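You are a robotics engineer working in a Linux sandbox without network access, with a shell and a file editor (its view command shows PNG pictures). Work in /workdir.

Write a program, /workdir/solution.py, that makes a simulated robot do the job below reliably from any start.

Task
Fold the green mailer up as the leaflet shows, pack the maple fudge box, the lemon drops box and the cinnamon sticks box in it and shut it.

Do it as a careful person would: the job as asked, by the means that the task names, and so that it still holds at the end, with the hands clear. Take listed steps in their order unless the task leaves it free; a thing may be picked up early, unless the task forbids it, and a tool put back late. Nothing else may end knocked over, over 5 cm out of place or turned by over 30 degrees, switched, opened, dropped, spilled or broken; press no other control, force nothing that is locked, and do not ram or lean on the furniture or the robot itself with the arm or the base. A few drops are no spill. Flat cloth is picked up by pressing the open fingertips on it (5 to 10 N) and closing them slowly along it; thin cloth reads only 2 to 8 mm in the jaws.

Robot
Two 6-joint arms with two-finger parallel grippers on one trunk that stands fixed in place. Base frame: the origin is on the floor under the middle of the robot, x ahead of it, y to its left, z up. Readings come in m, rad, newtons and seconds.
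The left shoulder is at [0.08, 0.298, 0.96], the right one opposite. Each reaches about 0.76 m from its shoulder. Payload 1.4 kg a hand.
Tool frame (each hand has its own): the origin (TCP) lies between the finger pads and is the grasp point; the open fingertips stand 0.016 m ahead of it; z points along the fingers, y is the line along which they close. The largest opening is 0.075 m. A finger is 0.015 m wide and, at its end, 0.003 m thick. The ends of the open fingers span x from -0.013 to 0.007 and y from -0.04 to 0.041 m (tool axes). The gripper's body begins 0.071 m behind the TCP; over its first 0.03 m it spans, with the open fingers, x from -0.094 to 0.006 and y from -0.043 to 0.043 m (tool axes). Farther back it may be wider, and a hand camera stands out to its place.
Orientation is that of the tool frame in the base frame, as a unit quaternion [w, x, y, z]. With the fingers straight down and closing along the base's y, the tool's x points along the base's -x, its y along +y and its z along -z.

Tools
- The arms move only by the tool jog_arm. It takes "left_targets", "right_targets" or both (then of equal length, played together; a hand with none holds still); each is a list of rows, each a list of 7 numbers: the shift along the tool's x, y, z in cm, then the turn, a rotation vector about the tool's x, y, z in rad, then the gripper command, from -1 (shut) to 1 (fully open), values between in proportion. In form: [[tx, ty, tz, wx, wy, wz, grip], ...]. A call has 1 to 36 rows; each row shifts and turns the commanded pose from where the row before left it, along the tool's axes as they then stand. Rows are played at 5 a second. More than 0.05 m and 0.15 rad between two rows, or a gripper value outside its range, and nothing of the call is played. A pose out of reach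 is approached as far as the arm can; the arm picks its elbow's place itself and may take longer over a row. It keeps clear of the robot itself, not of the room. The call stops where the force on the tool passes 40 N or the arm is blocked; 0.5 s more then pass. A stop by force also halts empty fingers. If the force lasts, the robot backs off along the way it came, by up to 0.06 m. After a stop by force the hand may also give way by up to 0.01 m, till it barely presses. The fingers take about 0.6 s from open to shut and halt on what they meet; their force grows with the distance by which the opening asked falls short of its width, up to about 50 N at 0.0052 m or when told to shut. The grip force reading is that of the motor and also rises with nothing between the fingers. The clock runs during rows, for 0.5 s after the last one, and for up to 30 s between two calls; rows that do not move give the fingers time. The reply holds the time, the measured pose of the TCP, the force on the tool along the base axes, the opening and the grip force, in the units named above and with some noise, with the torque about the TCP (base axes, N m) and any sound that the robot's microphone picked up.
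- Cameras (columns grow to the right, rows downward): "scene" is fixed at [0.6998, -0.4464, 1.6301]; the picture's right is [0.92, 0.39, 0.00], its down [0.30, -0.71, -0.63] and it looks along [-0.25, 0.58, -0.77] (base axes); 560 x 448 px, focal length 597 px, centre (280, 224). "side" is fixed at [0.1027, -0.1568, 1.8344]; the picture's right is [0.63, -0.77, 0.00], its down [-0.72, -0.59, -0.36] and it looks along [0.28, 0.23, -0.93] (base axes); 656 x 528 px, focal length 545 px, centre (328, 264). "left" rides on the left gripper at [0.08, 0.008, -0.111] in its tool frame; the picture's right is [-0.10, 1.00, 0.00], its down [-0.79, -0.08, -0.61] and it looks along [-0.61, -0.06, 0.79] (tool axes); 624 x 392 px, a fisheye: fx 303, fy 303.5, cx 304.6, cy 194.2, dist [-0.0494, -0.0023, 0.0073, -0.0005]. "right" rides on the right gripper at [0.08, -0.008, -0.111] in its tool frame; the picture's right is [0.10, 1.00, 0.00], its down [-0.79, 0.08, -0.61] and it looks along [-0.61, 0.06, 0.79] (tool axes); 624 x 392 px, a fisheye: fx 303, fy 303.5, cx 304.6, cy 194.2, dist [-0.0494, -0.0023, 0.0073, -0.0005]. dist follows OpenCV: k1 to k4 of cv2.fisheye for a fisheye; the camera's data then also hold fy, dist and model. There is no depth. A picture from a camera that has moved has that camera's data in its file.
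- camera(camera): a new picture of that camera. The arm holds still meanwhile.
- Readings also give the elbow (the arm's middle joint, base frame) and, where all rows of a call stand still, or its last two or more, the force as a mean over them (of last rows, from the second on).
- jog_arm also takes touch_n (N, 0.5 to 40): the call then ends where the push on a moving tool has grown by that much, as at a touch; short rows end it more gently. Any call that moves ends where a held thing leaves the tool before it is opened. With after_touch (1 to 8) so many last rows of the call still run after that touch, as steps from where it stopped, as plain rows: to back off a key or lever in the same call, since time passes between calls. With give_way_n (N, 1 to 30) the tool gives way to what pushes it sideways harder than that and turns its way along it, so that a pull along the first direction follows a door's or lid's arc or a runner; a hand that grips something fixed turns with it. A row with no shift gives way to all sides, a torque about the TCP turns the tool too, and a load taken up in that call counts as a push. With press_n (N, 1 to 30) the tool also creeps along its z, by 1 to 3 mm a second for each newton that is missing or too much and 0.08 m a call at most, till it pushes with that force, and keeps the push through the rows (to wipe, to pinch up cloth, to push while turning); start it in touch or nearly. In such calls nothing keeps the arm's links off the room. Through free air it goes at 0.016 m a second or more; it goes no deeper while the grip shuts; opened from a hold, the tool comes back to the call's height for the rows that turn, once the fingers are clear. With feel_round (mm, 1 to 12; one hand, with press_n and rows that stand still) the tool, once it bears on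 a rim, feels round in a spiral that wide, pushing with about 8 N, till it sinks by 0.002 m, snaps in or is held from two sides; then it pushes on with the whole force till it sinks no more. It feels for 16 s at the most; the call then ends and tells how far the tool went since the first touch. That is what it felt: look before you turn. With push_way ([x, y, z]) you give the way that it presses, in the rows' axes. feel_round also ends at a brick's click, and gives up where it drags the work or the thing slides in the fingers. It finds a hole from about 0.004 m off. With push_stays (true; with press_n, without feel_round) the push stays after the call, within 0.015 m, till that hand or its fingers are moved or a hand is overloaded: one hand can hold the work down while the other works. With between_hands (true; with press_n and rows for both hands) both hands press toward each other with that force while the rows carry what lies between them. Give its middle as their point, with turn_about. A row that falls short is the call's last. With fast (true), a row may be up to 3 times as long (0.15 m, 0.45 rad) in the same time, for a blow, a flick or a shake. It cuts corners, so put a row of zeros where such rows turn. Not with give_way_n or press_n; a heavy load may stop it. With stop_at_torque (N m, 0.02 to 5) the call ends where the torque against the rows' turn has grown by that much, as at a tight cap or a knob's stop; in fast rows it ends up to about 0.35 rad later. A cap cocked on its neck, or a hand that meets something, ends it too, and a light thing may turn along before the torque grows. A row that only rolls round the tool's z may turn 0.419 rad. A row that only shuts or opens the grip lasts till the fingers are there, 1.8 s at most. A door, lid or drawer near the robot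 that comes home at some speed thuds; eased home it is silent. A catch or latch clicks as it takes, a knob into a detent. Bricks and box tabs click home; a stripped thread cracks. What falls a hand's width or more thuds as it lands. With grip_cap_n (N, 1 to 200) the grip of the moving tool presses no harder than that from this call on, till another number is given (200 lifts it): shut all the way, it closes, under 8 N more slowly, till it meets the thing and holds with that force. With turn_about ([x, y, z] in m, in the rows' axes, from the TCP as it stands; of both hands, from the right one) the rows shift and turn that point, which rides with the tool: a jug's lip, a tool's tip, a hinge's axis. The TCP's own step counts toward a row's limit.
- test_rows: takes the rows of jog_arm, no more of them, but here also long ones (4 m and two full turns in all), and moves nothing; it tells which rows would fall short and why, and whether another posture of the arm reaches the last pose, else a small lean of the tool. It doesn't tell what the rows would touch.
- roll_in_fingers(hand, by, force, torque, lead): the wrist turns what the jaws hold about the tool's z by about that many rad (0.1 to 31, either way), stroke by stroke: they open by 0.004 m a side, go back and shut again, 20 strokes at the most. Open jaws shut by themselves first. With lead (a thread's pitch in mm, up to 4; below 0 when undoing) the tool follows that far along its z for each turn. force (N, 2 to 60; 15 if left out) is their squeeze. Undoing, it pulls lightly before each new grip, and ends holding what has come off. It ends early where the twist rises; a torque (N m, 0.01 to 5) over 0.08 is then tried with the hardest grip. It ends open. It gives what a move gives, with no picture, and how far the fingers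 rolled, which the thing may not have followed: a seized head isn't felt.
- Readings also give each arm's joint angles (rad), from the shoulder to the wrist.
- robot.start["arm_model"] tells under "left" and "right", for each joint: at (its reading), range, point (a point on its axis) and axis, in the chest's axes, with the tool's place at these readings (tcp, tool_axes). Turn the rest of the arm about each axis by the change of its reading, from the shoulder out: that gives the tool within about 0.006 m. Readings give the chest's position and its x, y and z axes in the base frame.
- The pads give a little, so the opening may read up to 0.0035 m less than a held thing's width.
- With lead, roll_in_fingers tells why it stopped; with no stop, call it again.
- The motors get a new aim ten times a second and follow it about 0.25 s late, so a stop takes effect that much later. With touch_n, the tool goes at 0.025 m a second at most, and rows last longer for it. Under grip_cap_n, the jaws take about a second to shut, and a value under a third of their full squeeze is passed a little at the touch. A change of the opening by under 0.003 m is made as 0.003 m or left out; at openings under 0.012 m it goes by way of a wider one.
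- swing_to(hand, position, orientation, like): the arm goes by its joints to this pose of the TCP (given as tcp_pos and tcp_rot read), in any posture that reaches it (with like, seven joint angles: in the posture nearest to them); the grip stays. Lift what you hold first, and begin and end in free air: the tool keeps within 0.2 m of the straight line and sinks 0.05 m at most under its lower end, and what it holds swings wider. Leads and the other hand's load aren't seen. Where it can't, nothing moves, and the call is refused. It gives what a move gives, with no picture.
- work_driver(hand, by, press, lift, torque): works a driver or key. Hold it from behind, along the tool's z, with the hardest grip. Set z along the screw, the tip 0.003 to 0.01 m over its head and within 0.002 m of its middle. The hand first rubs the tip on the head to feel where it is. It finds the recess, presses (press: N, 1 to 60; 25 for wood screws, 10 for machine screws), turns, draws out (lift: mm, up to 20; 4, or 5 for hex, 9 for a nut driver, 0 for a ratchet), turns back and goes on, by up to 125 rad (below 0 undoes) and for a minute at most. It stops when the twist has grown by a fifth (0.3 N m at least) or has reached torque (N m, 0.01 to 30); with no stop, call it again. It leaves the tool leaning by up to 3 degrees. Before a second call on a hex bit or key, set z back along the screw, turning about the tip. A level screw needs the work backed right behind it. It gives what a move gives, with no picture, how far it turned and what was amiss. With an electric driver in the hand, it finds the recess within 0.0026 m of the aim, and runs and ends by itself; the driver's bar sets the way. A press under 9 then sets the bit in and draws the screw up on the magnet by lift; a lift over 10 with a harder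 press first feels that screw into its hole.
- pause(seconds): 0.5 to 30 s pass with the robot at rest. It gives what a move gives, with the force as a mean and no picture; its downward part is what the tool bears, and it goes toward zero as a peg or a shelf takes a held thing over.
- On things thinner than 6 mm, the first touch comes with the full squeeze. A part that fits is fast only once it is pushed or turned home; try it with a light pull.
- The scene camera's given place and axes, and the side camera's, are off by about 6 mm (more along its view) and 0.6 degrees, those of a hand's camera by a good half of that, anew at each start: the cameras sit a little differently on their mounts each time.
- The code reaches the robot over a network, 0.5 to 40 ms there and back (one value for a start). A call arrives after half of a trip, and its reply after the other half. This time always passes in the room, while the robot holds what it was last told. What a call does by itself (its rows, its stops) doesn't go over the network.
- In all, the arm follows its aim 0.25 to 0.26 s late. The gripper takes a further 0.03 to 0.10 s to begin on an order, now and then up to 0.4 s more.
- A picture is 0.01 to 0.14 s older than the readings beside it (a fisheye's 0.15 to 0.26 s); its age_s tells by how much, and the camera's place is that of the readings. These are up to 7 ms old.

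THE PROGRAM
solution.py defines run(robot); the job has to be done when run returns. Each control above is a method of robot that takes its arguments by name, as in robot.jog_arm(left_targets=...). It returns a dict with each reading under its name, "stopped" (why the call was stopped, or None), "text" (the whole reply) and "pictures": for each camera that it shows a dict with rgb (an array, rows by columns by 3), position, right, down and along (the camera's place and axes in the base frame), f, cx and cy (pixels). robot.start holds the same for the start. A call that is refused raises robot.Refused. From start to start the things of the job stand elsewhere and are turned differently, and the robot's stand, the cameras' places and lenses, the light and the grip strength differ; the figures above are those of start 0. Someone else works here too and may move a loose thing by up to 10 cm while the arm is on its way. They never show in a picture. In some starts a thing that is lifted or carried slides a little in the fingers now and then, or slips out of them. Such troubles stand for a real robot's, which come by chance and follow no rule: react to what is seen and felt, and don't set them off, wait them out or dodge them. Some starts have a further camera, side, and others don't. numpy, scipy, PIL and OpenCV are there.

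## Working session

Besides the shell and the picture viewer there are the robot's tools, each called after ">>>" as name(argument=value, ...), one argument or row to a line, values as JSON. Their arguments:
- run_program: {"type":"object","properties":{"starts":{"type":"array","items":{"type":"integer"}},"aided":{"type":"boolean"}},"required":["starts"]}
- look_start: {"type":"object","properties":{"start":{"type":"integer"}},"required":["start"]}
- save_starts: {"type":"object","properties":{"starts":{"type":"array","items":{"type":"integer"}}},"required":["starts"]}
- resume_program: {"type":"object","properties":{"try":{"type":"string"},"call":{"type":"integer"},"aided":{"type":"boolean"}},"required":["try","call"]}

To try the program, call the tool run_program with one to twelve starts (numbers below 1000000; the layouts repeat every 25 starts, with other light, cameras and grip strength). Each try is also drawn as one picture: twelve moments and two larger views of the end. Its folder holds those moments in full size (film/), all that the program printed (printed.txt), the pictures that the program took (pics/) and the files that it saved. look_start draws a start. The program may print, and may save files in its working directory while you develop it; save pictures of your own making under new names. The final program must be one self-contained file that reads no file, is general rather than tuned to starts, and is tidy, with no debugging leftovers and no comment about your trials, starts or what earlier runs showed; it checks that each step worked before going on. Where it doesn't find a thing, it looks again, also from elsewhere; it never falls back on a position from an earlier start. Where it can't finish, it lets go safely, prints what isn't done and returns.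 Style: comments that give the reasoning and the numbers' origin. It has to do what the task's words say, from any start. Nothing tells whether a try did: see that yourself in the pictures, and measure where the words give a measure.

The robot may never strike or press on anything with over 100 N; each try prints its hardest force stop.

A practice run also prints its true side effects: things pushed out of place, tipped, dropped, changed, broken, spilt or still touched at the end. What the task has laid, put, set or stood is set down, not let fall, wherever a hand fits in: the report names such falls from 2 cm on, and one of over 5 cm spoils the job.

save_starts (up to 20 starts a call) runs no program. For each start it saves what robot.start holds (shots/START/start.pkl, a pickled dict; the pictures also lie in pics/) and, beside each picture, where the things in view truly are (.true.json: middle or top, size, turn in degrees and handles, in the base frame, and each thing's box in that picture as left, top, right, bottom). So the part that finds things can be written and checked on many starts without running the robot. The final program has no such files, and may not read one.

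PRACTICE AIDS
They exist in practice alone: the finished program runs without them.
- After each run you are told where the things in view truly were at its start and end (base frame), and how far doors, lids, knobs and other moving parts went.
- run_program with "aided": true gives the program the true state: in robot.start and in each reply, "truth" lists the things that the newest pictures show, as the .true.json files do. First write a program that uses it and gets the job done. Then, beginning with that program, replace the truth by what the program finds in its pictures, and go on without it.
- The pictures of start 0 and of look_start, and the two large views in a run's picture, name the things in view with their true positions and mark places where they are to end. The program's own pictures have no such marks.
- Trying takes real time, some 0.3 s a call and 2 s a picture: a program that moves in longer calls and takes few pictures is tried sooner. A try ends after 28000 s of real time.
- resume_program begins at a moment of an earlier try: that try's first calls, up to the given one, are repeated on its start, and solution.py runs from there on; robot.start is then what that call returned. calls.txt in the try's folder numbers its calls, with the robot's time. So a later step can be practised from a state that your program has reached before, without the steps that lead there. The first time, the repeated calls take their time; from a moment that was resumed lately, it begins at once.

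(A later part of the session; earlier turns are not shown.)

```bash
cd /workdir && cat src/m_hands.py
```

```text
# --------------------------------------------------------------- handiwork
TABLE_FRICTION, DRAG_PRESS = 0.45, 7    # card on the table, measured by dragging; a lighter press (N) is lost in the joints' friction


class Hands(Watcher):
    """How each kind of stroke is played."""

    def grab(self, stroke, force=None):
        """Takes hold of the mailer: by a wall, or by pressing flat card on the table."""
        *before, down = stroke.steps
        self.take(stroke)
        if down.shut:
            self.settle(stroke, before[0].but(point=0.75 * before[0].point + 0.25 * down.point), 0.003)
            self.follow(stroke, before[1:], 0.015)
            self.settle(stroke, before[1])
            self.follow(stroke, [down.but(force=0 * Z)], least=6, grip_cap_n=30)
            most = min(6, most_press(stroke.hand, stroke.joints(down)))
        else:
            self.follow(stroke, [down.but(force=0 * Z, point=down.point + 0.012 * Z)])
            self.settle(stroke, down.but(force=0 * Z, point=down.point + 0.012 * Z), 0.003)
            self.follow(stroke, [down.but(force=0 * Z, point=down.point - 0.002 * Z)])
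            q = stroke.joints(down)
            most = min(24, 1.4 * most_press(stroke.hand, q), 2.6 / wrist_lever(stroke.hand, q))    # over 2.6 N m, the wrist counts as blocked
            self.eyes.flatten(down.point)
        self.holder = stroke
        for share in (1, 0.7):
            stroke.shift = -self.miss(stroke, down)
            if self.follow(stroke, [down.but(force=-share * (most if force is None else force) * Z)], least=4):
                break
        self.note('hold', stroke, down)
        if self.arms[stroke.hand].width > WALL + 0.004 if down.shut else abs(self.miss(stroke, down)[2]) > 0.01:
            self.release()
            raise Failed('the hand has not got hold of the mailer')

    def release(self):
        if self.holder:
            stroke, self.holder = self.holder, None
            *before, down = stroke.steps
            if down.shut:
                self.leave_wall(stroke, down)
            else:
                self.follow(stroke, [down.but(force=0 * Z), *before], least=2)
                self.eyes.unflatten()

    def leave_wall(self, stroke, at):
        arm = self.arms[stroke.hand]
        arm.trim, stroke.shift = np.zeros(6), -self.miss(stroke, at)
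        self.follow(stroke, [at.but(force=0 * Z, against=None)], least=2)
        p, R = arm.wanted
        self.move(stroke.hand, p, R, 0.032, least=4)
        self.move(stroke.hand, p + (TABLE + 0.125 - p[2]) * Z, step=0.02)

    def drag(self, grips, places):
        """Takes hands that hold something, each by a step of its stroke, along the places that it is to pass."""
        def go(places):
            paths = {stroke.hand: [] for stroke in grips}
            for stroke, step in grips.items():
                at, heading = to_room(stroke.place, step.point) - self.miss(stroke, step), 0 * Z
                for stroke.place in places:
                    ahead = (to_room(stroke.place, step.point) - at) * [1, 1, 0]
                    at, heading = at + ahead, ahead / max(np.linalg.norm(ahead), 0.004) if ahead.any() else heading
                    # unless the table's friction is made up for, it tips the soft wrist, and the fingers dig in
                    friction = -TABLE_FRICTION * step.force[2] * heading @ axes_of(stroke.place)
                    paths[stroke.hand] += self.path(stroke, [step.but(force=step.force + friction)], 1)[-1:]
            return self.play(paths)
        went = go([*places, places[-1]])
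        for _ in range(5):    # the joints' friction holds the arms back, too
            misses = {stroke: self.miss(stroke, step) * [1, 1, 0] for stroke, step in grips.items()}
            for stroke, step in grips.items():    #D
                self.note('slid', stroke, step)    #D
            if not went or max(map(np.linalg.norm, misses.values())) < 0.004:
                break
            for stroke, miss in misses.items():
                stroke.shift = np.clip(stroke.shift + 0.6 * miss, -0.025, 0.025)
            went = go([places[-1]] * 2)

    def slide(self, strokes, places):
        """Moves the mailer over the table, by a wall or under the pressing fingertips of one hand or both."""
        grips = {}
        try:
            for stroke in strokes:
                down = stroke.steps[-1]
                self.grab(stroke, 0 if down.shut else DRAG_PRESS)
                grips[stroke] = down.but(force=0 * Z, point=down.point + 0.002 * Z) if down.shut else down.but(force=-DRAG_PRESS * Z)
            self.drag(grips, places)
            self.eyes.moved_to(places[-1] - np.mean([self.miss(*pair) for pair in grips.items()], 0) * [1, 1, 0])
        finally:
            for stroke in grips:
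                self.holder, stroke.shift = stroke, -self.miss(stroke, stroke.steps[-1])
                self.release()

    def pinch_edge(self, stroke):
        """Sets one fingertip on the crease and shuts the other on the panel's edge."""
        wide = self.rolled(stroke, 0, FULL_OPEN, 0)
        hover = wide.but(point=wide.point + 0.008 * Z)
        self.take(stroke)
        self.settle(stroke, hover)
        self.aim(stroke)
        self.settle(stroke, hover)
        for _ in range(4):    # friction leads the tip astray on its way down, but alike each time
            self.follow(stroke, [hover, wide.but(point=wide.point - 0.003 * Z)], 0.003)
            self.note('touch', stroke, wide)
            astray = self.miss(stroke, wide) * [1, 1, 0]
            if np.linalg.norm(astray) < 0.002:
                break
            stroke.shift = stroke.shift + 0.7 * astray
        stroke.shift = -self.miss(stroke, wide)
        pushes = ((0, PINCH_PRESS, -0.9), (8, PINCH_PRESS, 0.1), (18, 14, 0.1), (28, 10, 0.1), (PINCH_ROLL, 10, 0.1))
        while stroke.press > 10 and not self.allowed(stroke, [self.rolled(stroke, a, 0.07, *push) for a, *push in pushes]):
            stroke.press -= 2
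        print('press', stroke.press)    #D
        # a torque sets the outer tip on the table for certain, which tells what level is; a smaller one keeps it there
        self.follow(stroke, [self.rolled(stroke, 0, FULL_OPEN, PINCH_PRESS, -0.9)] * 2, least=2)
        hinge, axes = unit(turn_of(stroke.steps[2].swing)), axes_of(stroke.place)
        felt = turn_of(axes.T @ self.arms[stroke.hand].pose()[1] @ stroke.R.T) @ hinge
        print('felt', round(felt / DEG, 1))    #D
        stroke.R = turn(np.clip(felt, -0.07, 0.07) * hinge) @ stroke.R
        stroke.shift = -self.miss(stroke, wide)
        pressed = self.rolled(stroke, 0, FULL_OPEN, PINCH_PRESS, -0.3)
        self.follow(stroke, [pressed], least=2)
        self.follow(stroke, [pressed.but(shut=True)], least=7, grip_cap_n=9)

    def rolled(self, stroke, angle, opening, force, torque=0.0, shut=False):
        """The pinch step with the hand rolled about the crease."""
        hinge = unit(turn_of(stroke.steps[2].swing))
        return stroke.steps[1].but(opening=opening, swing=turn(angle * DEG * hinge), force=-min(force, stroke.press) * Z, torque=torque * hinge, shut=shut)

    def roll(self, stroke, press, squeeze, least):
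        """Rolls the pinched panel up, slowly at first, and holds it there while its crease sets."""
        arm = self.arms[stroke.hand]
        self.note('shut', stroke, self.rolled(stroke, 0, arm.width, 0))
        stroke.shift = -self.miss(stroke, self.rolled(stroke, 0, arm.width, 0))
        arc = [self.rolled(stroke, a, arm.width, np.interp(a, [8, 28], [press, 10]), 0.1, True)
               for a in np.arange(2, PINCH_ROLL + 1, 2)]
        for part, cap in ((arc[:4], 9), (arc[4:8], squeeze), (arc[8:16], squeeze), (arc[16:], squeeze), (arc[-1:] * 20, squeeze)):
            self.follow(stroke, part, grip_cap_n=cap)
            self.note('rolled', stroke, part[-1])
            if arm.width < least:
                stroke.shift = -self.miss(stroke, part[-1])
                opened = part[-1].but(force=0 * Z, torque=0 * Z, shut=False, opening=0.04)
                self.follow(stroke, [opened, opened.but(point=opened.point + 0.04 * Z)], 0.015, 3, grip_cap_n=200)
                raise Failed('the edge has slipped out of the pinch')

    def pinch(self, stroke, squeeze=9):
        self.pinch_edge(stroke)
        self.roll(stroke, PINCH_PRESS, squeeze, 0.045)
        self.follow(stroke, [self.rolled(stroke, PINCH_ROLL, FULL_OPEN, 0)], least=3, grip_cap_n=200)
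        self.follow(stroke, stroke.steps[-1:])

    def pinch_ear(self, stroke):
        self.pinch(stroke, 18)    # the ear has to lift its wall, and the back one the whole lid

    def raise_front(self, stroke):
        """Pinches and rolls until the wall stands so steep that the shutting jaws slide it up and take it by its faces; then folds it over."""
        arm, (*_, over, away) = self.arms[stroke.hand], stroke.steps
        self.pinch_edge(stroke)
        for _ in range(4):
            self.roll(stroke, 14, 9, CARD / 2)
            width = arm.width
            slope = np.arccos(min(1, width / 0.069)) / DEG    # of the panel in the jaws
            back, wide = kept(slope + PINCH_ROLL) - slope, min(FULL_OPEN, width + 0.008)
            self.follow(stroke, [self.rolled(stroke, a, width, 10, shut=True) for a in np.linspace(PINCH_ROLL, back, 6)])
            self.follow(stroke, [self.rolled(stroke, back, wide, 10), self.rolled(stroke, 0, wide, 10, 0.1)], least=3)
            goal = arm.width
            while 0 < goal and arm.width < goal + 0.004:
                goal = max(0.0, arm.width - 0.012)
                self.follow(stroke, [self.rolled(stroke, 0, o, 12, 0.1) for o in (arm.width / 2 + goal / 2, goal, goal)])
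            if arm.width < CARD / 2:
                break
            if arm.width < 0.008:
                upright, *arc = (self.rolled(stroke, a, CARD, 8, shut=True).but(point=over.point) for a in np.linspace(0, OVER_ROLL, 5))
                self.note('faces', stroke, upright)
                stroke.shift = -self.miss(stroke, upright)
                self.follow(stroke, arc, least=2)
                self.wait(4)
                self.note('over', stroke, over)
                self.follow(stroke, [*arc[-2::-1], upright])
                break
        self.follow(stroke, [away.but(back=0, opening=max(away.opening, min(FULL_OPEN, arm.width + 0.01)))], least=4, grip_cap_n=200)
        self.follow(stroke, [away.but(opening=arm.opening)], 0.02)

    def bear(self, stroke, arc, most):
        """Follows an arc under load and holds its end for as long as a crease takes to set."""
        arm = self.arms[stroke.hand]
        free = arm.trim
        self.advance(stroke, arc, most)
        for k in range(8):
            self.track(stroke, arc[-1:], most=most)
            self.wait(0.5)
            if k >= 3 and np.linalg.norm(self.miss(stroke, arc[-1])) < 0.004:
                break
        self.note(f'peak{k}', stroke, arc[-1])
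        self.wait(2)
        arm.trim = free

    def push(self, stroke, most=1.5):
        _, start, *arc, ease, rest, end, away = stroke.steps
        self.take(stroke)
        self.settle(stroke, start, 0.003)
        self.bear(stroke, arc, most)
        self.follow(stroke, [ease, rest, end])
        self.follow(stroke, [away], 0.02)

    def swing(self, stroke, most=1.0):
        _, start, grip, *arc, ease, rest, opened, away = stroke.steps
        self.take(stroke)
        self.settle(stroke, start, 0.003)
        self.follow(stroke, [grip], least=5, grip_cap_n=200)
        self.note('grip', stroke, grip)
        self.bear(stroke, arc, most)
        self.follow(stroke, [ease, rest])
        self.follow(stroke, [opened, away], least=4)

    def push_over(self, stroke):
        self.push(stroke, 2.5)    # near flat, a wall takes about 0.9 N m

    def swing_over(self, stroke):
        self.swing(stroke, 2.5)

    def nudge(self, stroke):
        _, start, *arc, end, away = stroke.steps
        self.take(stroke)
        self.settle(stroke, start, 0.003)
        self.advance(stroke, arc)
        self.note('nudged', stroke, arc[-1])
        self.follow(stroke, [end, away], 0.012)

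    def roll_strip(self, stroke):
        """Rolls a side strip up over the ears and presses it home."""
        _, down, start, *arc, _ = stroke.steps
        arm = self.arms[stroke.hand]
        self.take(stroke)
        self.follow(stroke, [start])
        if down.force.any():    # the gap under the strip is narrow, so the height is taken from the table itself
            self.follow(stroke, [down], least=4)
            stroke.shift = (finger_points(*arm.pose(), arm.width)[:, 2].min() - TABLE) * Z
            print('table', stroke.shift[2].round(4))    #D
        self.settle(stroke, start)
        held = self.arms[self.holder.hand].pose()[0]
        for part, seconds in ((arc[:3], 0.5), (arc[3:7], 3), (arc[7:10], 0.5), (arc[10:], 0.5)):
            stroke.shift[:2] = (self.arms[self.holder.hand].pose()[0] - held)[:2]    # the holding arm gives way, and the mailer with it
            self.advance(stroke, part, grip_cap_n=40)
            self.wait(seconds)
        shut, tries = arc[-1].but(shut=True), 3
        for _ in range(8):    # the inner wall's edge may catch on the floor; each squeeze gets it further
            self.follow(stroke, [shut], least=6, grip_cap_n=40)
            self.note('shut', stroke, shut)
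            tries -= arm.width < WALL + 0.002
            if arm.width < WALL - 0.004 or arm.width < WALL + 0.002 and (self.latch(stroke, shut) or not tries):
                break
            arm.trim = np.zeros(6)
            self.follow(stroke, [arc[-3].but(point=arc[-3].point - 0.008 * Z)], least=5)
            self.track(stroke, arc[-2:], 0.008, grip_cap_n=40)
        self.leave_wall(stroke, shut)

    def latch(self, stroke, shut):
        """Sliding down the wall in a light grip, the inner finger drags the two tabs into their slots; each clicks."""
        goal = self.clicks + 2
        self.follow(stroke, [shut.but(shut=False, opening=WALL + 0.006)], least=3)
        self.follow(stroke, [shut], least=7, grip_cap_n=14)
        for depth in np.arange(0.006, 0.028, 0.003):
            if self.clicks >= goal or not self.track(stroke, [shut.but(point=shut.point - depth * Z, force=-4 * Z)], most=2):
                break
        self.note(f'down{depth*1000:.0f} clicks {self.clicks-goal+2} g {self.reply[stroke.hand+"_grip_force"]}', stroke, shut)
        return self.clicks >= goal

    def shut(self, stroke):
        _, start, *arc, away = stroke.steps
        arm = self.arms[stroke.hand]
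        self.take(stroke)
        self.settle(stroke, start, 0.003)
        free = arm.trim
        self.advance(stroke, arc[:-12], lag=0.02)
        for step in [*arc[-12:], arc[-1], arc[-1]]:    # once the tuck is folded, backing out would pull the lid open
            went = self.track(stroke, [step], 0.008)
            self.note('arc', stroke, step)
            if not went:
                break
        self.wait(4)
        self.note('pressed', stroke, arc[-1])
        arm.trim = free
        self.follow(stroke, [away])

    def lift_box(self, stroke, box):
        above, low = stroke.steps
        arm = self.arms[stroke.hand]
        self.begin(stroke)
        self.aim_at(box, stroke)
        self.settle(stroke, low.but(point=low.point + 0.02 * Z))
        self.follow(stroke, [low.but(point=low.point - (GRIP_HEIGHT + 0.003) * Z, force=-2 * Z)], 0.004)
        self.note('touch', stroke, low)
        stroke.shift = (finger_points(*arm.pose(), arm.width)[:, 2].min() - box.bottom) * Z
        print('    height', round(stroke.shift[2] * 1000))    #D
        if stroke.shift[2] > 0.7 * BOX_HEIGHT:
            self.follow(stroke, [above], 0.012)
            raise Failed('a finger has come down on it')
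        self.settle(stroke, low)
        self.follow(stroke, [low.but(shut=True)], least=6, grip_cap_n=20)
        self.note('shut', stroke, low)
        held = abs(arm.width - box.width) < 0.006
        self.follow(stroke, [low.but(shut=held)] * (1 if held else 3) + [above.but(shut=held)], 0.012)
        self.holds(arm, box)
        arm.carried = box.points @ stroke.R + stroke.tip
        del self.room.blocks[box.name]

    def holds(self, arm, box):
        if abs(arm.width - box.width) > 0.006:
            raise Failed('it is not in the jaws')

    def unload(self, stroke, box):
        """After trouble, a box that is still in the jaws goes back to where this stroke took it."""
        arm = self.arms[stroke.hand]
        if arm.carried is None:
            return
        try:
            self.holds(arm, box)
            stroke.shift = np.zeros(3)
            self.set_box(stroke, box)
        except Failed as trouble:
            print(f'While putting the {box.name} box back: {trouble}.')
            box.place = np.r_[arm.pose()[0][:2], box.place[2]]
            if abs(arm.width - box.width) < 0.006:
                self.lower_load(stroke.hand)
            arm.carried = None

    def set_box(self, stroke, box):
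        arm, free = self.arms[stroke.hand], stroke.steps
        *above, low = stroke.steps = [step.but(shut=True) for step in free]
        self.begin(stroke)
        if low.mailer:
            self.aim(stroke)
        self.settle(stroke, above[0])
        self.holds(arm, box)
        self.track(stroke, [*above[1:], low.but(point=low.point + 0.006 * Z)], 0.01, 3)
        self.follow(stroke, [low.but(point=low.point - 0.004 * Z, force=-2 * Z)], 0.004, 3)
        self.note('down', stroke, low)
        stroke.shift, arm.trim, arm.carried = -self.miss(stroke, low), np.zeros(6), None
        self.follow(stroke, [low], least=2)
        self.follow(stroke, [free[-1]], least=4)
        self.follow(stroke, free[-2::-1], 0.012)
        self.put(box, np.r_[to_room(stroke.place, low.point)[:2], stroke.place[2]])

    def lower_load(self, hand):
        """Sets a box that is still in the jaws down on whatever lies under it."""
        arm = self.arms[hand]
        if arm.carried is not None:
            p, R = arm.pose()
            self.move(hand, p + (TABLE - (p + arm.carried @ R.T)[:, 2].min()) * Z, R, step=0.005, touch_n=6)
            self.move(hand, opening=FULL_OPEN, least=4)
            self.move(hand, p + 0.02 * Z, R, step=0.01)
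            arm.carried = None
```

```bash
cd /workdir && cat src/k_folds.py src/i_pack.py
```

```text
# --------------------------------------------------- the folds, in their order
class Fold:
    """The work on one crease: its strokes, how they are played, the angles that they leave and the least that will do."""

    def __init__(self, name, least, act, jobs, result, holds=None, hands=HANDS, locks=False):
        self.name, self.least, self.act, self.jobs = name, least, act, jobs
        self.result, self.holds, self.hands, self.locks = result, holds, hands, locks

    def done(self, mailer):
        return mailer.angle(self.name) >= self.least


def strip_holds(m):
    return hold_jobs(m, -1) + hold_jobs(m, 1)


def strip_pinch(side):
    strip = [f'{part} {side}' for part in ('inner', 'top', 'outer')]
    return Fold(strip[0], 12, 'pinch', lambda m: pinch_jobs(m, strip[0], [(SIDES[side] * 171.5, 0)], (*strip, 'table')), {strip[0]: 22})


def both_ears(wall, angle):
    return {f'{wall} ear {side}': angle for side in SIDES}


def ear_folds(side, holds, hand):
    return [Fold(name, 78, 'push', lambda m, name=name: ear_jobs(m, name, 152), {name: 87}, holds, [hand])
            for name in (f'back ear {side}', f'front ear {side}')]


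def strip_fold(side, holds, hand):
    result = {f'outer {side}': 90, f'top {side}': 79, f'inner {side}': 101, f'front ear {side}': 90, f'back ear {side}': 90, 'front': 89, 'back': 89}
    return Fold(f'outer {side}', 85, 'roll_strip', lambda m: strip_jobs(m, side), result, holds, [hand], locks=True)


def wing_fold(side, hand):
    """Under 92 degrees, a wing comes down on top of the side wall."""
    return Fold('wing ' + side, 92, 'push', lambda m: wing_jobs(m, side, 158), {'wing ' + side: 98}, handle_jobs, [hand])


BESIDE_FRONT = ('front ear L', 'front ear R', 'outer L', 'outer R', 'floor', 'front', 'table')
BESIDE_BACK = ('back ear L', 'back ear R', 'wing L', 'wing R', 'outer L', 'outer R', 'back', 'table')
# A wall is first raised by an ear: there, both fingertips find an edge.
FRONT = [Fold('front', 12, 'pinch_ear', lambda m: pinch_jobs(m, 'front', [(-105, -55), (105, -55)], BESIDE_FRONT), {'front': 20}),
         Fold('front', 55, 'raise_front', lambda m: pinch_jobs(m, 'front', [(x, -57.5) for x in (-70, -30, 30, 70)], BESIDE_FRONT, True), {'front': 73}),
         strip_pinch('R')]
# The strips' ends are pinched up early, while nothing stands in the hand's way; the right one then also
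# clears the boxes' board. Where a wall is folded nearly flat, its ears meet the side strips and are bent back.
WALLS = [strip_pinch('L'),
         Fold('back', 12, 'pinch_ear', lambda m: pinch_jobs(m, 'back', [(-108, 55), (108, 55)], BESIDE_BACK), {'back': 19}),
         Fold('back', 50, 'swing', lambda m: back_jobs(m, 128), {'back': 66, 'lid': 0}, strip_holds),
         Fold('back', 84, 'swing_over', lambda m: lid_jobs(m, 154), {'back': 91, 'lid': -31, **both_ears('back', -39)}, strip_holds, ['left']),
         Fold('front', 84, 'push_over', lambda m: front_jobs(m, 155), {'front': 93, **both_ears('front', -37)}, strip_holds, ['left']),
         *ear_folds('L', strip_holds, 'left'),
         *(Fold(wall, 86, 'nudge', lambda m, wall=wall: nudge_jobs(m, wall), {wall: 91}, strip_holds, ['left']) for wall in ('back', 'front')),
         strip_fold('L', strip_holds, 'left')]
RIGHT_SIDE = [*ear_folds('R', side_wall_jobs, 'right'), strip_fold('R', side_wall_jobs, 'right')]
# The tuck flap is only half folded: its spring is what holds the lid shut.
LID = [Fold('tuck', 55, 'swing', lambda m: tuck_jobs(m, 118), {'tuck': 69, 'lid': -38}, handle_jobs),
       wing_fold('L', 'left'), wing_fold('R', 'right'),
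       Fold('lid', 85, 'shut', shut_jobs, {'lid': 91, 'tuck': 90, 'wing L': 95, 'wing R': 95})]


# ---------------------------------------------------------- where to work
class Ways:
    """The mailer's cheapest ways to all places of a grid round it; the closer a way passes anything, the more it costs."""

    def __init__(self, room, mailer, turning):
        half = np.array([26, 26, 30 * turning])
        self.cells = np.indices(2 * half + 1).reshape(3, -1).T - half
        self.places, self.start = mailer.place + self.cells * [0.01, 0.01, 4 * DEG], len(self.cells) // 2
        middles, gap = self.places[:, :2], np.full(len(self.cells), -9.0)
        reach = cdist(middles, [base[:2] for base in BASE.values()]).min(1)
        near = (reach < 0.5) & (middles[:, 0] > 0.19) & (np.linalg.norm(middles - room.cleared[:2], axis=1) < 0.26)
        near &= np.abs(self.places[:, 2] + np.pi / 3) < max(1.3, abs(mailer.yaw + np.pi / 3) + 0.01)    # the lid stays on the far side
        near |= np.abs(self.cells[:, :2]).max(1) < 11 * (not near[self.start])    # someone may have pushed it out of these bounds
        for part in np.array_split(np.flatnonzero(near), 20):
            gap[part] = room.fits(mailer, self.places[part])
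        if not mailer.flat() and mailer.angle('outer L') < 80:    # the front wall is the only handle, and a hand needs room before the trunk
            gap = np.minimum(gap, to_room(self.places[:, None], np.array([[-0.05, -0.074, 0], [0.05, -0.074, 0]]))[..., 0].max(1) - 0.218)
        free = gap > min(-0.012, gap[self.start] - 0.002)    # the blocks are nearly that much larger than the things
        nodes, toll = np.flatnonzero(free), 1 + (np.maximum(0.024 - gap, 0) / 0.005) ** 2    # pictures place things within some 0.01 m
        steps = np.array(list(itertools.product((-1, 0, 1), repeat=3)))
        cells = self.cells[nodes, None] + steps
        a, b = np.repeat(nodes, len(steps)), np.ravel_multi_index((cells + half).reshape(-1, 3).T, 2 * half + 1, mode='clip')
        length = 0.01 * np.linalg.norm(self.cells[a] - self.cells[b], axis=1)
        graph = csr_matrix(((length * (toll[a] + toll[b]) / 2)[free[b]], (a[free[b]], b[free[b]])), (len(gap),) * 2)
        self.cost, self.before = dijkstra(graph, indices=self.start, return_predecessors=True)
        self.restful = np.isfinite(self.cost) & (gap > min(0.004, gap[self.start] - 0.001))

    def ends(self, strides):
        """Some of the places at which the mailer may stand, and what it costs to go there, as metres of spare room."""
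        ends = np.flatnonzero(self.restful & np.all(self.cells % strides == 0, 1))
        return self.places[ends], 0.01 * self.cost[ends] + 0.002 * (ends != self.start)

    def to(self, place):
        nodes = [np.abs(self.places - place).sum(1).argmin()]
        while nodes[-1] != self.start:
            nodes.append(self.before[nodes[-1]])
        way = self.places[nodes[::-1]]
        for _ in range(3):    # rounds off the grid's corners
            way[1:-1] += (way[:-2] + way[2:] - 2 * way[1:-1]) / 4
        return way


def top_rank(room, jobs, hand, places):
    return np.max([job.rank(room, hand, places, care=0.6).max(1, initial=-1) for job in jobs], 0)


def folding_places(room, mailer, ways, folds):
    """Places at which all these folds can be made, the roomiest first."""
    places, cost = ways.ends(2 if ways.cells[:, 2].any() else 1)
    if mailer.flat():    # the walls are folded with the lid away from the robot, so it had better turn that way at once
        cost += 0.01 * np.abs(places[:, 2] + np.pi / 2)
    shape, tasks = mailer.placed(), []
    for fold in folds:
        tasks.append((fold.jobs(shape), fold.holds and fold.holds(shape), fold.hands))
        shape = shape.bent(fold.result)
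    for jobs, _, hands in sorted(tasks, key=lambda task: sum(job.spare.size * len(job.steps) for job in task[0])):
        score = np.max([top_rank(room, jobs, hand, places) for hand in hands], 0)
        places, cost = (a[score > -1] for a in (places, cost + score.max(initial=0) - score))
    for place in places[np.argsort(cost)][:40]:
        if all(best_pair(room, jobs, holds, place, hands)[1] for jobs, holds, hands in tasks if holds):
            yield place


def packing_places(room, mailer, ways, boxes):
    """Places at which the boxes still outside can be packed, with as few as can be put down on the way."""
    places, cost = ways.ends([4, 4, 5])
    transfers = [Transfer(mailer, box, level) for level, box in enumerate(boxes) if not box.packed]
    found = []
    for place, price in zip(places[np.argsort(cost)], np.sort(cost)):
        if len(found) > 5 and price > min(total for total, _ in found):
            break
        for transfer in transfers[::-1]:
            price += transfer.price(room, mailer.placed(place))
            if price > 1:
                break
        else:
            found.append((price, place))
    for _, place in sorted(found, key=lambda pair: pair[0]):
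        if all(transfer.plan(room, mailer.placed(place)) for transfer in transfers):
            yield place


def in_one_hand(room, jobs, way):
    """Grips that follow a way one after the other, each as far as it can."""
    ranks, legs, at = [(job, hand, job.rank(room, hand, way)) for job in jobs for hand in HANDS], [], 0
    while at < len(way) - 1:
        count, score, k, job, hand = max(((np.sum(worst > -1), worst[worst > -1].min(initial=1), k, job, hand) for job, hand, rank in ranks
                                          for k, worst in enumerate(np.minimum.accumulate(rank[at:]).T)), key=lambda found: found[:2])
        if count < 2:
            return None
        legs.append(([Stroke(job, hand, k, score, way[at])], way[at + 1:at + count]))
        at += count - 1
    return legs


def in_both_hands(room, jobs, way):
    """Card that one hand presses on the table does not turn along with it; two hands far apart do turn it."""
    def best(job, hand, part, rest=None):
        rank = job.rank(room, hand, part[::-2], rest).min(0)
        return Stroke(job, hand, rank.argmax(), rank.max(), part[0])
    if np.ptp(way[:, 2]) < DEG:
        return in_one_hand(room, jobs, way)
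    for count in sorted({len(way), min(len(way), 12), min(len(way), 6)})[::-1]:
        part, pairs = way[:count], []
        for first in (best(job, 'right', part) for job in jobs):
            if first.score > -1:
                rest = first.bulk(part[::3])
                for job in jobs:
                    lever = np.linalg.norm(job.steps[-1].point - first.steps[-1].point)
                    if lever > 0.18 and (second := best(job, 'left', part, rest)).score > -1:
                        pairs.append((min(first.score, second.score) + 0.01 * lever, [first, second]))
        if pairs:
            later = in_both_hands(room, jobs, way[count - 1:])
            return None if later is None else [(max(pairs, key=lambda pair: pair[0])[1], part[1:]), *later]
    return None


def plan_slide(room, mailer, search, things):
    """The legs of the mailer's way to the first place that a search offers: the grips of each, and the places that it passes."""
    jobs = [job for job in handle_jobs(mailer.placed()) if len(job.kept)]
    for turning in (False, True)[not mailer.flat():]:
        ways = Ways(room, mailer, turning)
        for way in map(ways.to, itertools.islice(search(room, mailer, ways, things), 12)):
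            legs = [] if len(way) == 1 else (in_both_hands if mailer.flat() else in_one_hand)(room, jobs, way) if jobs else None
            if legs is not None:
                return legs
    return None


# ----------------------------------------------------------------- packing
# The three boxes, in the task's order (length, width, m). They only fit as a stack.
BOXES = {'maple fudge': (0.115, 0.052, 47), 'lemon drops': (0.100, 0.054, 80), 'cinnamon sticks': (0.108, 0.045, 7)}
BOX_HEIGHT = 0.016
STACK_AT = np.array([0, -0.002, 0])    # a little to the front, so that the hand clears the lid
GRIP_HEIGHT = 0.006    # of the fingertips over a box's underside; any lower, and the hand meets the mailer's walls


def box_grips():
    """Grips across a box's width, as orientations, tool points (the middle of its underside) and costs."""
    options, along = family(Y, range(-60, 61, 5), [0]), np.array([0, -12, 12, -22, 22, -32, 32]) / 1000
    options, along = np.repeat(options, len(along), 0), np.tile(along, len(options))
    lowest = finger_points(0 * options[:, 0], options, 0)[..., 2].min(-1)
    tcp = along[:, None] * X + (GRIP_HEIGHT - lowest)[:, None] * Z
    return options, -np.einsum('nji,nj->ni', options, tcp), 0.1 * np.abs(along) + 0.00004 * from_upright(options)


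GRIPS = box_grips()


class Box:
    def __init__(self, name):
        self.name, (self.length, self.width, self.hue) = name, BOXES[name]
        self.place, self.bottom, self.packed = None, None, False
        self.half = np.array([self.length, self.width, 0]) / 2
        self.points = np.array([self.half * [x, y, 0] + z * Z for x in (-1, -0.5, 0, 0.5, 1) for y in (-1, 1) for z in (0, BOX_HEIGHT)])

    def block(self):
        return np.r_[self.place[:2], self.bottom], axes_of(self.place), -self.half, self.half + BOX_HEIGHT * Z


def set_job(bottom):
    """Taking a box from a level top, or putting it there."""
    low = Step(bottom * Z, FULL_OPEN, None, ('table',))
    return Job([low.but(point=low.point + 0.05 * Z), low], *GRIPS)


def stack_job(m, box, level):
    low = Step(STACK_AT + (TABLE + CARD + level * BOX_HEIGHT) * Z, box.width + 0.006 + 0.004 * level, m, ('front', 'back', 'floor', 'table'))
    return Job([low.but(point=STACK_AT + (TABLE + 0.095) * Z), low.but(point=STACK_AT + (TABLE + 0.06) * Z), low], *GRIPS)


def grip_stroke(job, hand, grip, score, place):
    return Stroke(job, hand, np.flatnonzero(job.kept == grip)[0], score, place)


class Transfer:
    """A box's way into the mailer: in one grip if that suits both ends, else by a spot on the table where such a grip can take it again."""

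    def __init__(self, mailer, box, level):
        self.box, self.ends = box, np.array([box.place, box.place + np.pi * Z])
        self.fetch, self.stack, self.table = set_job(box.bottom), stack_job(mailer.placed(), box, level), set_job(TABLE)

    def price(self, room, mailer):
        """Ranks the grips at both ends, and gives what speaks against this place of the mailer."""
        self.around = room.with_mailer(mailer).without(self.box.name)
        self.fetching = {hand: offered_ranks(self.fetch, self.around, hand, self.ends) for hand in HANDS}
        self.stacking = {hand: offered_ranks(self.stack, room.without(self.box.name), hand, mailer.place) for hand in HANDS}
        self.direct = max((both.max(), hand, *np.unravel_index(both.argmax(), both.shape))
                          for hand in HANDS for both in [np.minimum(self.fetching[hand], self.stacking[hand])])
        fetch, stack = (max(ranks.max() for ranks in by_hand.values()) for by_hand in (self.fetching, self.stacking))
        return ROOMY - max(self.direct[0], min(fetch, stack) - 0.006 if stack > 0 else -1)

    def plan(self, room, mailer):
        """The strokes that take the box and put it down, and whether it is then packed."""
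        if self.price(room, mailer) > 1:
            return None
        score, hand, end, grip = self.direct
        if score > -0.002:
            return grip_stroke(self.fetch, hand, grip, score, self.ends[end]), grip_stroke(self.stack, hand, grip, score, mailer.place), True
        enough = min(0.001, max(ranks.max() for ranks in self.fetching.values()) - 0.002)
        for spot in self.around.free_spots(self.box):
            if min(np.linalg.norm(spot[:2] - base[:2]) for base in BASE.values()) > 0.5:    # the reach of an upright hand
                continue
            both = np.array([spot, spot + np.pi * Z])
            there = {hand: offered_ranks(self.table, self.around, hand, both) for hand in HANDS}
            if max(np.minimum(there[hand], self.stacking[hand]).max() for hand in HANDS) < 0:
                continue
            for hand in HANDS:
                scores = np.minimum(self.fetching[hand][:, None], there[hand])
                if scores.max() > enough:
                    end, way, grip = np.unravel_index(scores.argmax(), scores.shape)
                    return (grip_stroke(self.fetch, hand, grip, scores.max(), self.ends[end]),
                            grip_stroke(self.table, hand, grip, scores.max(), both[way]), False)
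        return None
```

```bash
cd /workdir && sed -n 150,414p src/f_see.py; cat t42.py
```

```text
    for k, (name, panel) in enumerate(PANELS.items()):
        for j, (a, e, n) in enumerate(zip(panel.corners, panel.edges, panel.normals)):
            count = int(np.linalg.norm(e) / 0.005)
            rows += [[k, 10 * k + j, *(a + e * (i + 0.5) / count), *unit(e), *n] for i in range(count) if count > 1]
    rows = np.array(rows)
    beyond = rows[:, 2:5] + 0.0003 * rows[:, 8:11]    # a crease is where the flat blank goes on
    creased = [any(PANELS[n].outside(point) < 0 and (PANELS[n].parent == name or PANELS[name].parent == n) for n in PANELS)
               for point, name in zip(beyond, np.array(list(PANELS))[rows[:, 0].astype(int)])]
    rows = np.c_[rows, creased]
    notch = (np.abs(rows[:, 2]) < 0.014) & (rows[:, 3] < -0.12)
    tabs = (np.abs(rows[:, 2]) > 0.24) & (np.abs(np.abs(rows[:, 3]) - 0.03) < 0.014)
    return rows[~notch & ~tabs]


RIM = rim_samples()


class Edges:
    """The mailer's edges that a view should show, each with its line of search.

    Against the room the card's green ends. Against other card, a cut edge that faces
    the camera is a brown line, and any other edge is a step in brightness.
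    """

    def __init__(self, view, mailer):
        panel = RIM[:, 0].astype(int)
        R, t = (np.array([mailer.frames[name][k] for name in PANELS])[panel] for k in (0, 1))
        middle, along, outward = (np.einsum('nij,nj->ni', R, RIM[:, k:k + 3]) for k in (2, 5, 8))
        middle += t
        thick, crease = R[:, :, 2] * CARD / 2, RIM[:, 11] > 0
        thick *= np.sign(dot(view.eye - middle, thick))[:, None]    # to the face that shows
        pixels, normals = view.normals(middle, along, outward)
        width = 2 * dot(pixels - view.project(middle + thick), normals)
        far = np.linalg.norm(middle - view.eye, axis=1)
        half = np.abs(width) / 2
        front, inside, deeper, outside, farther = (view.distance(mailer, pixels + d[:, None] * normals) - far
                                                   for d in (0 * half, -half - 1.5, -half - 3, half + 2.5, half + 6))
        free = np.isinf(outside) & np.isinf(farther) & np.isfinite(deeper)
        line = ~crease & (width > 0.8) & np.isfinite(outside)
        step = ~line & (inside < 0.012) & (outside > 0.012) & np.isfinite(outside)
        keep = view.shows(middle) & (front > -0.004) & np.isfinite(inside) & (np.minimum(inside, outside) > -0.012) & (free | line | step)
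        points = middle + thick * np.where(line, 0, np.where(crease, -np.sign(width), 1))[:, None]    # where the green ends
        self.points, self.normals, self.far, self.width = points[keep], normals[keep], far[keep], width[keep]
        self.pixels, self.panel, self.edge, self.kind = view.project(self.points), panel[keep], RIM[keep, 1].astype(int), (line + 2 * step)[keep]
        moves = view.camera_motion(self.points)
        moves[:, :3], moves[:, 3:6] = np.eye(3), np.cross(np.eye(3), (self.points - mailer.frames['floor'][1])[:, None])
        names = np.array(list(PANELS))[self.panel]
        for name in CREASES:
            R, t = mailer.frames[name]
            moved = np.isin(names, SUBTREE[name])
            moves[moved, INDEX[name]] = np.cross(mailer.hinge(name), self.points[moved] - t - R @ PANELS[name].crease)
        self.slopes = np.einsum('nij,nj->ni', moves, view.slope(self.points, self.normals))

    def find(self, view, reach):
        """Each edge's offset along its normal, and whether it was found."""
        offsets, found = np.zeros(len(reach)), np.zeros(len(reach), bool)
        for kind, response in enumerate((green_ends, brown_line, light_step)):
            k = self.kind == kind
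            offsets[k], found[k] = likeliest(view, self.pixels[k], self.normals[k], reach[k], functools.partial(response, view, self.width[k, None]))
        k = ~found & (self.kind > 0)    # a box or a deep shadow may hide the card behind an edge
        inner = self.pixels[k] - (self.width * (self.kind == 1) / 2)[k, None] * self.normals[k]
        offsets[k], found[k] = likeliest(view, inner, self.normals[k], reach[k], functools.partial(green_ends, view, 0))
        return offsets, found


def likeliest(view, pixels, normals, reach, response):
    """Searches along each normal for a peak of a response, the nearer the better."""
    s = np.arange(-reach.max(initial=0) // 1 - 1, reach.max(initial=0) + 1.6, 0.5)

    def profile(image, shift):
        return view.sample(image, pixels[:, None] + normals[:, None] * (s + shift)[..., None])
    strength, sharp = response(profile)
    line, (rows, columns) = pixels[:, None] + normals[:, None] * s[:, None], view.light.shape
    peak = (sharp >= np.roll(sharp, 1, 1)) & (sharp >= np.roll(sharp, -1, 1)) & np.all((line > 3) & (line < [columns - 4, rows - 4]), -1)
    score = strength * peak * (np.abs(s) <= reach[:, None])
    k = np.clip((score * np.exp(-(s / reach[:, None]) ** 2)).argmax(1), 1, len(s) - 2)
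    n = np.arange(len(k))
    a, b, c = sharp[n, k - 1], sharp[n, k], sharp[n, k + 1]
    return s[k] + np.clip(0.25 * (c - a) / np.maximum(2 * b - a - c, 1e-6), -0.5, 0.5), score[n, k] > 0


def green_ends(view, _, profile, green=None):
    deeper, before, after = (profile(view.green if green is None else green, shift) for shift in (-3.5, -2, 2))
    before = np.maximum(before, deeper)    # glare bleeds over the edge
    drop = np.clip(before, -0.3, 0.35) - np.clip(after, -0.3, 0.35)
    return drop * (before > 0.12) * (after < 0.55 * before) * (drop > 0.15), profile(view.excess, -0.5) - profile(view.excess, 0.5)


def brown_line(view, width, profile):
    left, right = (profile(view.green, side * (width / 2 + 2)) for side in (-1, 1))
    line = (profile(view.green, -width / 4) + profile(view.green, width / 4)) / 2
    dip = np.minimum(left, right) - line
    return np.minimum(dip, 0.3) * (dip > 0.07) * (np.minimum(left, right) > 0.12), left + right - 2 * line


def light_step(view, _, profile):
    before, inner, outer, after = (np.log(profile(view.light, shift) + 10) for shift in (-2, -0.5, 0.5, 2))
    step, green = np.abs(before - after), np.minimum(profile(view.green, -2), profile(view.green, 2))
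    return np.minimum(step, 0.5) * (step > 0.1) * (green > 0.12), np.abs(inner - outer)


class Fit:
    """The outcome of a fit. Nine in ten of the outline's samples are found when it is right, and fewer of those against other card."""

    def __init__(self, state, spread, panel, kind, found, surprise):
        self.state, self.spread, self.panel, self.found = state, spread, panel, found
        self.votes = np.where(found, 1, np.where(kind == 0, -1.5, -0.6))
        self.score = self.votes.sum() - surprise / 2
        self.matches = found.sum() >= 20 and self.score > 0.25 * len(found)

    def support(self, crease):
        """The votes of the edges that hang on a crease."""
        return self.votes[np.isin(np.array(list(PANELS))[self.panel], SUBTREE[crease])]

    def sure_of(self, crease):
        votes = self.support(crease)
        return votes.sum() > max(10, 0.4 * len(votes)) and self.spread[INDEX[crease], INDEX[crease]] < (2.5 * DEG) ** 2


class Tracker:
    def __init__(self, arms):
        self.arms = arms
        size = np.zeros(MOUNT['side'].stop)
        size[MAILER] = [0.02, 0.02, 0.0003, 0.001, 0.001, 0.1] + [0.002] * len(CREASES)
        for name in CAMERAS:    # the task's figures for the mounts; for the joints, its 2 to 6 degrees
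            size[MOUNT[name]] = np.array([0.006, 0.006, 0.009, 0.0105, 0.0105, 0.0105]) * (0.6 if name in HANDS else 1)
        for hand in HANDS:
            size[LASTING[hand]], size[PASSING[hand]] = [0.02, 0.03, 0.04, 0.04, 0.04, 0.04], PASSING_SIZE
        self.state, self.spread = np.zeros(len(size)), np.diag(size ** 2)
        self.posture = {hand: arms[hand].q_read for hand in HANDS}

    @property
    def mailer(self):
        return Mailer(self.state[MAILER])

    def reset(self, index, value, size):
        self.state[index] = value
        self.spread[index] = self.spread[:, index] = 0
        self.spread[index, index] = size ** 2

    def expect(self, angles, size):
        for name, angle in angles.items():
            self.reset(INDEX[name], angle * DEG, size * DEG)

    def loosen(self, shift, angle):
        """The mailer may have slid by so many metres and turned by so many degrees."""
        for k, size in ((0, shift), (1, shift), (5, angle * DEG)):
            self.spread[k, k] += size ** 2

    def moved_to(self, place):
        for k, value, size in zip((0, 1, 5), place, (0.008, 0.008, 0.07)):
            self.reset(k, value, size)

    def rest(self, held):
        """With its back wall only a little up, the free blank tips over until its heavier lid lies on the table."""
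        back = INDEX['back']
        tipped = not held and 3 < self.mailer.angle('back') < 40
        self.loosen(0.01 * abs(np.hypot(*self.state[3:5]) - tipped * self.state[back]), 0)
        for k, share, size in zip((2, 3, 4), tipped * np.r_[PANELS['back'].crease[1], -self.mailer.axes[:2, 0]], (0.0003, 0.001, 0.001)):
            self.reset(k, share * self.state[back], size * (1 + 6 * tipped))
            self.spread[k] += share * self.spread[back]
            self.spread[:, k] += share * self.spread[:, back]

    def flatten(self, point):
        """Fingertips press on the blank, and on the inner wall that may lie there."""
        name = 'inner ' + 'LR'[int(point[0] > 0)]
        self.pressed = {name: min(self.mailer.angle(name), 10)} if abs(point[0]) > 0.17 else {}    # what such a crease springs back to
        self.expect(dict.fromkeys(self.pressed, 0), 1)
        self.rest(True)

    def unflatten(self):
        self.expect(self.pressed, 4)
        self.rest(False)

    def stir(self, names):
        """Work on some creases may have shifted the mailer, and moved the others within their friction."""
        self.loosen(0.003, 1)
        near = [PANELS[name].parent for name in names] + [name for name in CREASES if PANELS[name].parent in names]
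        for name in CREASES:
            self.spread[INDEX[name], INDEX[name]] += (DEG * (0.5 if name.startswith('top') else 4 if name in near else 1)) ** 2

    def fork(self):
        twin = copy.copy(self)
        twin.state, twin.spread = self.state.copy(), self.spread.copy()
        return twin

    def follow_arms(self):
        for hand, arm in self.arms.items():
            moved = np.abs(arm.q_read - self.posture[hand])
            keep = np.exp(-np.minimum(moved, 0.02) * 10 - moved.sum() / 2)
            s = PASSING[hand]
            self.state[s] *= keep
            self.spread[s] *= keep[:, None]
            self.spread[:, s] *= keep
            self.spread[s, s] += np.diag((1 - keep ** 2) * PASSING_SIZE ** 2)
            self.posture[hand], arm.error = arm.q_read, self.state[LASTING[hand]] + self.state[s]

    def solve(self, state, slopes, offsets, sigmas, groups, scale):
        """One robust Gauss-Newton step. Samples along one edge share their errors, so they count as three."""
        share = np.minimum(1, 3 / np.bincount(groups)[groups]) / sigmas ** 2
        wanted = offsets + slopes @ (state - self.state)
        prior, left = np.linalg.inv(self.spread), offsets
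        for k in range(6):
            weight = share / (1 + (left / np.maximum(scale / 1.5 ** k, sigmas)) ** 2) ** 2
            spread = np.linalg.inv(prior + slopes.T * weight @ slopes)
            change = spread @ (slopes.T @ (weight * wanted))
            left = wanted - slopes @ change
        return self.state + change, spread, left

    def fit(self, views, rounds=7):
        """Fits the model's edges to the pictures."""
        state, spread = self.state, self.spread
        for k in range(rounds):
            parts = []
            for n, view in enumerate(views):
                view.place(state)
                e = Edges(view, Mailer(state[MAILER]))
                pixel = view.data['f'] / e.far / 1000    # pixels to a millimetre
                doubt = np.sqrt(np.maximum(dot(e.slopes @ (spread + self.spread / 4 ** k), e.slopes), 0))
                reach = np.clip(2.5 * doubt + 2 + pixel, 3, 40)
                sigmas = np.hypot(0.4, 0.45 * pixel) * (1 + 0.4 * e.kind)
                parts.append((e.slopes, *e.find(view, reach), sigmas, e.edge + 200 * n, reach, e.panel, e.kind))
            slopes, offsets, found, sigmas, groups, reach, panel, kind = map(np.concatenate, zip(*parts))
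            good = found.copy()
            if found.any():
                state, spread, left = self.solve(state, slopes[found], offsets[found], sigmas[found], groups[found], reach[found])
                good[found] = np.abs(left) < 2.5 * sigmas[found]
        surprise = (state - self.state) @ np.linalg.solve(self.spread, state - self.state)
        return Fit(state, spread, panel, kind, good, surprise)

    def accept(self, state, spread):
        self.state, self.spread = state, (spread + spread.T) / 2
        self.follow_arms()

    def fit_fingers(self, view):
        """Finds a hand camera's seat from its own open fingertips, seen against the card."""
        state, opening = self.state, view.arms[view.name][1]
        # the dark fingers mirror some green, so here the plain excess of green tells card from finger
        card = 0.35 * view.excess / max(10, np.percentile(view.excess[120:240, 180:440], 75))
        t = np.linspace(0.1, 0.9, 6)[:, None]
        local = np.vstack([a + (b - a) * t for a, b in zip(FINGER_OUTLINE, FINGER_OUTLINE[1:])])
        along = np.repeat(np.diff(FINGER_OUTLINE, axis=0), len(t), 0)
        local, along, inward = (np.vstack([v * [1, s, 1] for s in (1, -1)]) for v in
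                                (local + opening / 2 * Y, along, [0, 0.005, -0.02] - local))
        groups, shift = np.arange(len(local)) // len(t), np.zeros((len(local), 2))
        for k, reach in enumerate((4, 4, 3, 3)):
            view.place(state)
            p, R = view.tool[:2]
            points = p + local @ R.T
            pixels, normals = view.normals(points, along @ R.T, inward @ R.T)
            if k == 0:
                tries = np.stack(np.meshgrid(np.arange(-32, 33), np.arange(-26, 27)), -1).reshape(-1, 1, 2)
                fit = np.clip(view.sample(card, pixels + tries - 2 * normals) - view.sample(card, pixels + tries + 2 * normals), -0.3, 0.3)
                shift = np.vstack([np.broadcast_to(tries[half.sum(1).argmax()], (half.shape[1], 2)) for half in np.split(fit, 2, 1)])
            offsets, found = likeliest(view, pixels + shift, normals, np.full(len(local), float(reach)), functools.partial(green_ends, view, 0, green=card))
            offsets, shift = offsets + dot(shift, normals), 0 * shift
            if min(half.mean() for half in np.split(found, 2)) < 0.5:
                return False
            slopes = np.einsum('nij,nj->ni', view.camera_motion(points), view.slope(points, normals))
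            slopes[:, :MOUNT['left'].start] = 0
            state, spread, left = self.solve(state, slopes[found], offsets[found], np.full(found.sum(), 0.9), groups[found], np.full(found.sum(), 60.0 if k == 0 else 4.0))
        if np.median(np.abs(left)) > 1:
            return False
        self.accept(state, spread)
        return True
from off import *
ims=[]; P=pics('70:30')
for n in (1118,1219):
    ls=[l for l in P if l['n']<=n][-3:]; t=tracker_of(ls[-1]); V=[view_of(l,t) for l in ls]; row=[]
    for lid in (91,78):
        g=t.fork(); g.expect({'lid':lid,'tuck':90},4); f=g.fit(V); M=Mailer(f.state[MAILER]); s=f.support('lid')
        print(n,[v.name for v in V],lid,'->',round(M.angle('lid')),round(M.angle('tuck')),round(M.angle('back')),f.found.sum(),len(f.found),round(f.score),'support',s.sum().round(),len(s),f.sure_of('lid'),round(f.spread[INDEX['lid'],INDEX['lid']]**.5/DEG,1))
        for v in (V[0],V[-1]):
            v.place(f.state); k=2 if v.name in HANDS else 3; im=overlay(v,M,k); c=v.project(M.at(0,0,50)[None])[0]*k; x=int(np.clip(c[0]-190,0,im.shape[1]-380)); y=int(np.clip(c[1]-190,0,im.shape[0]-380)); row.append(im[y:y+380,x:x+380])
    ims.append(np.hstack(row))
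cv2.imwrite('v/s.png',np.vstack(ims)[...,::-1])
```

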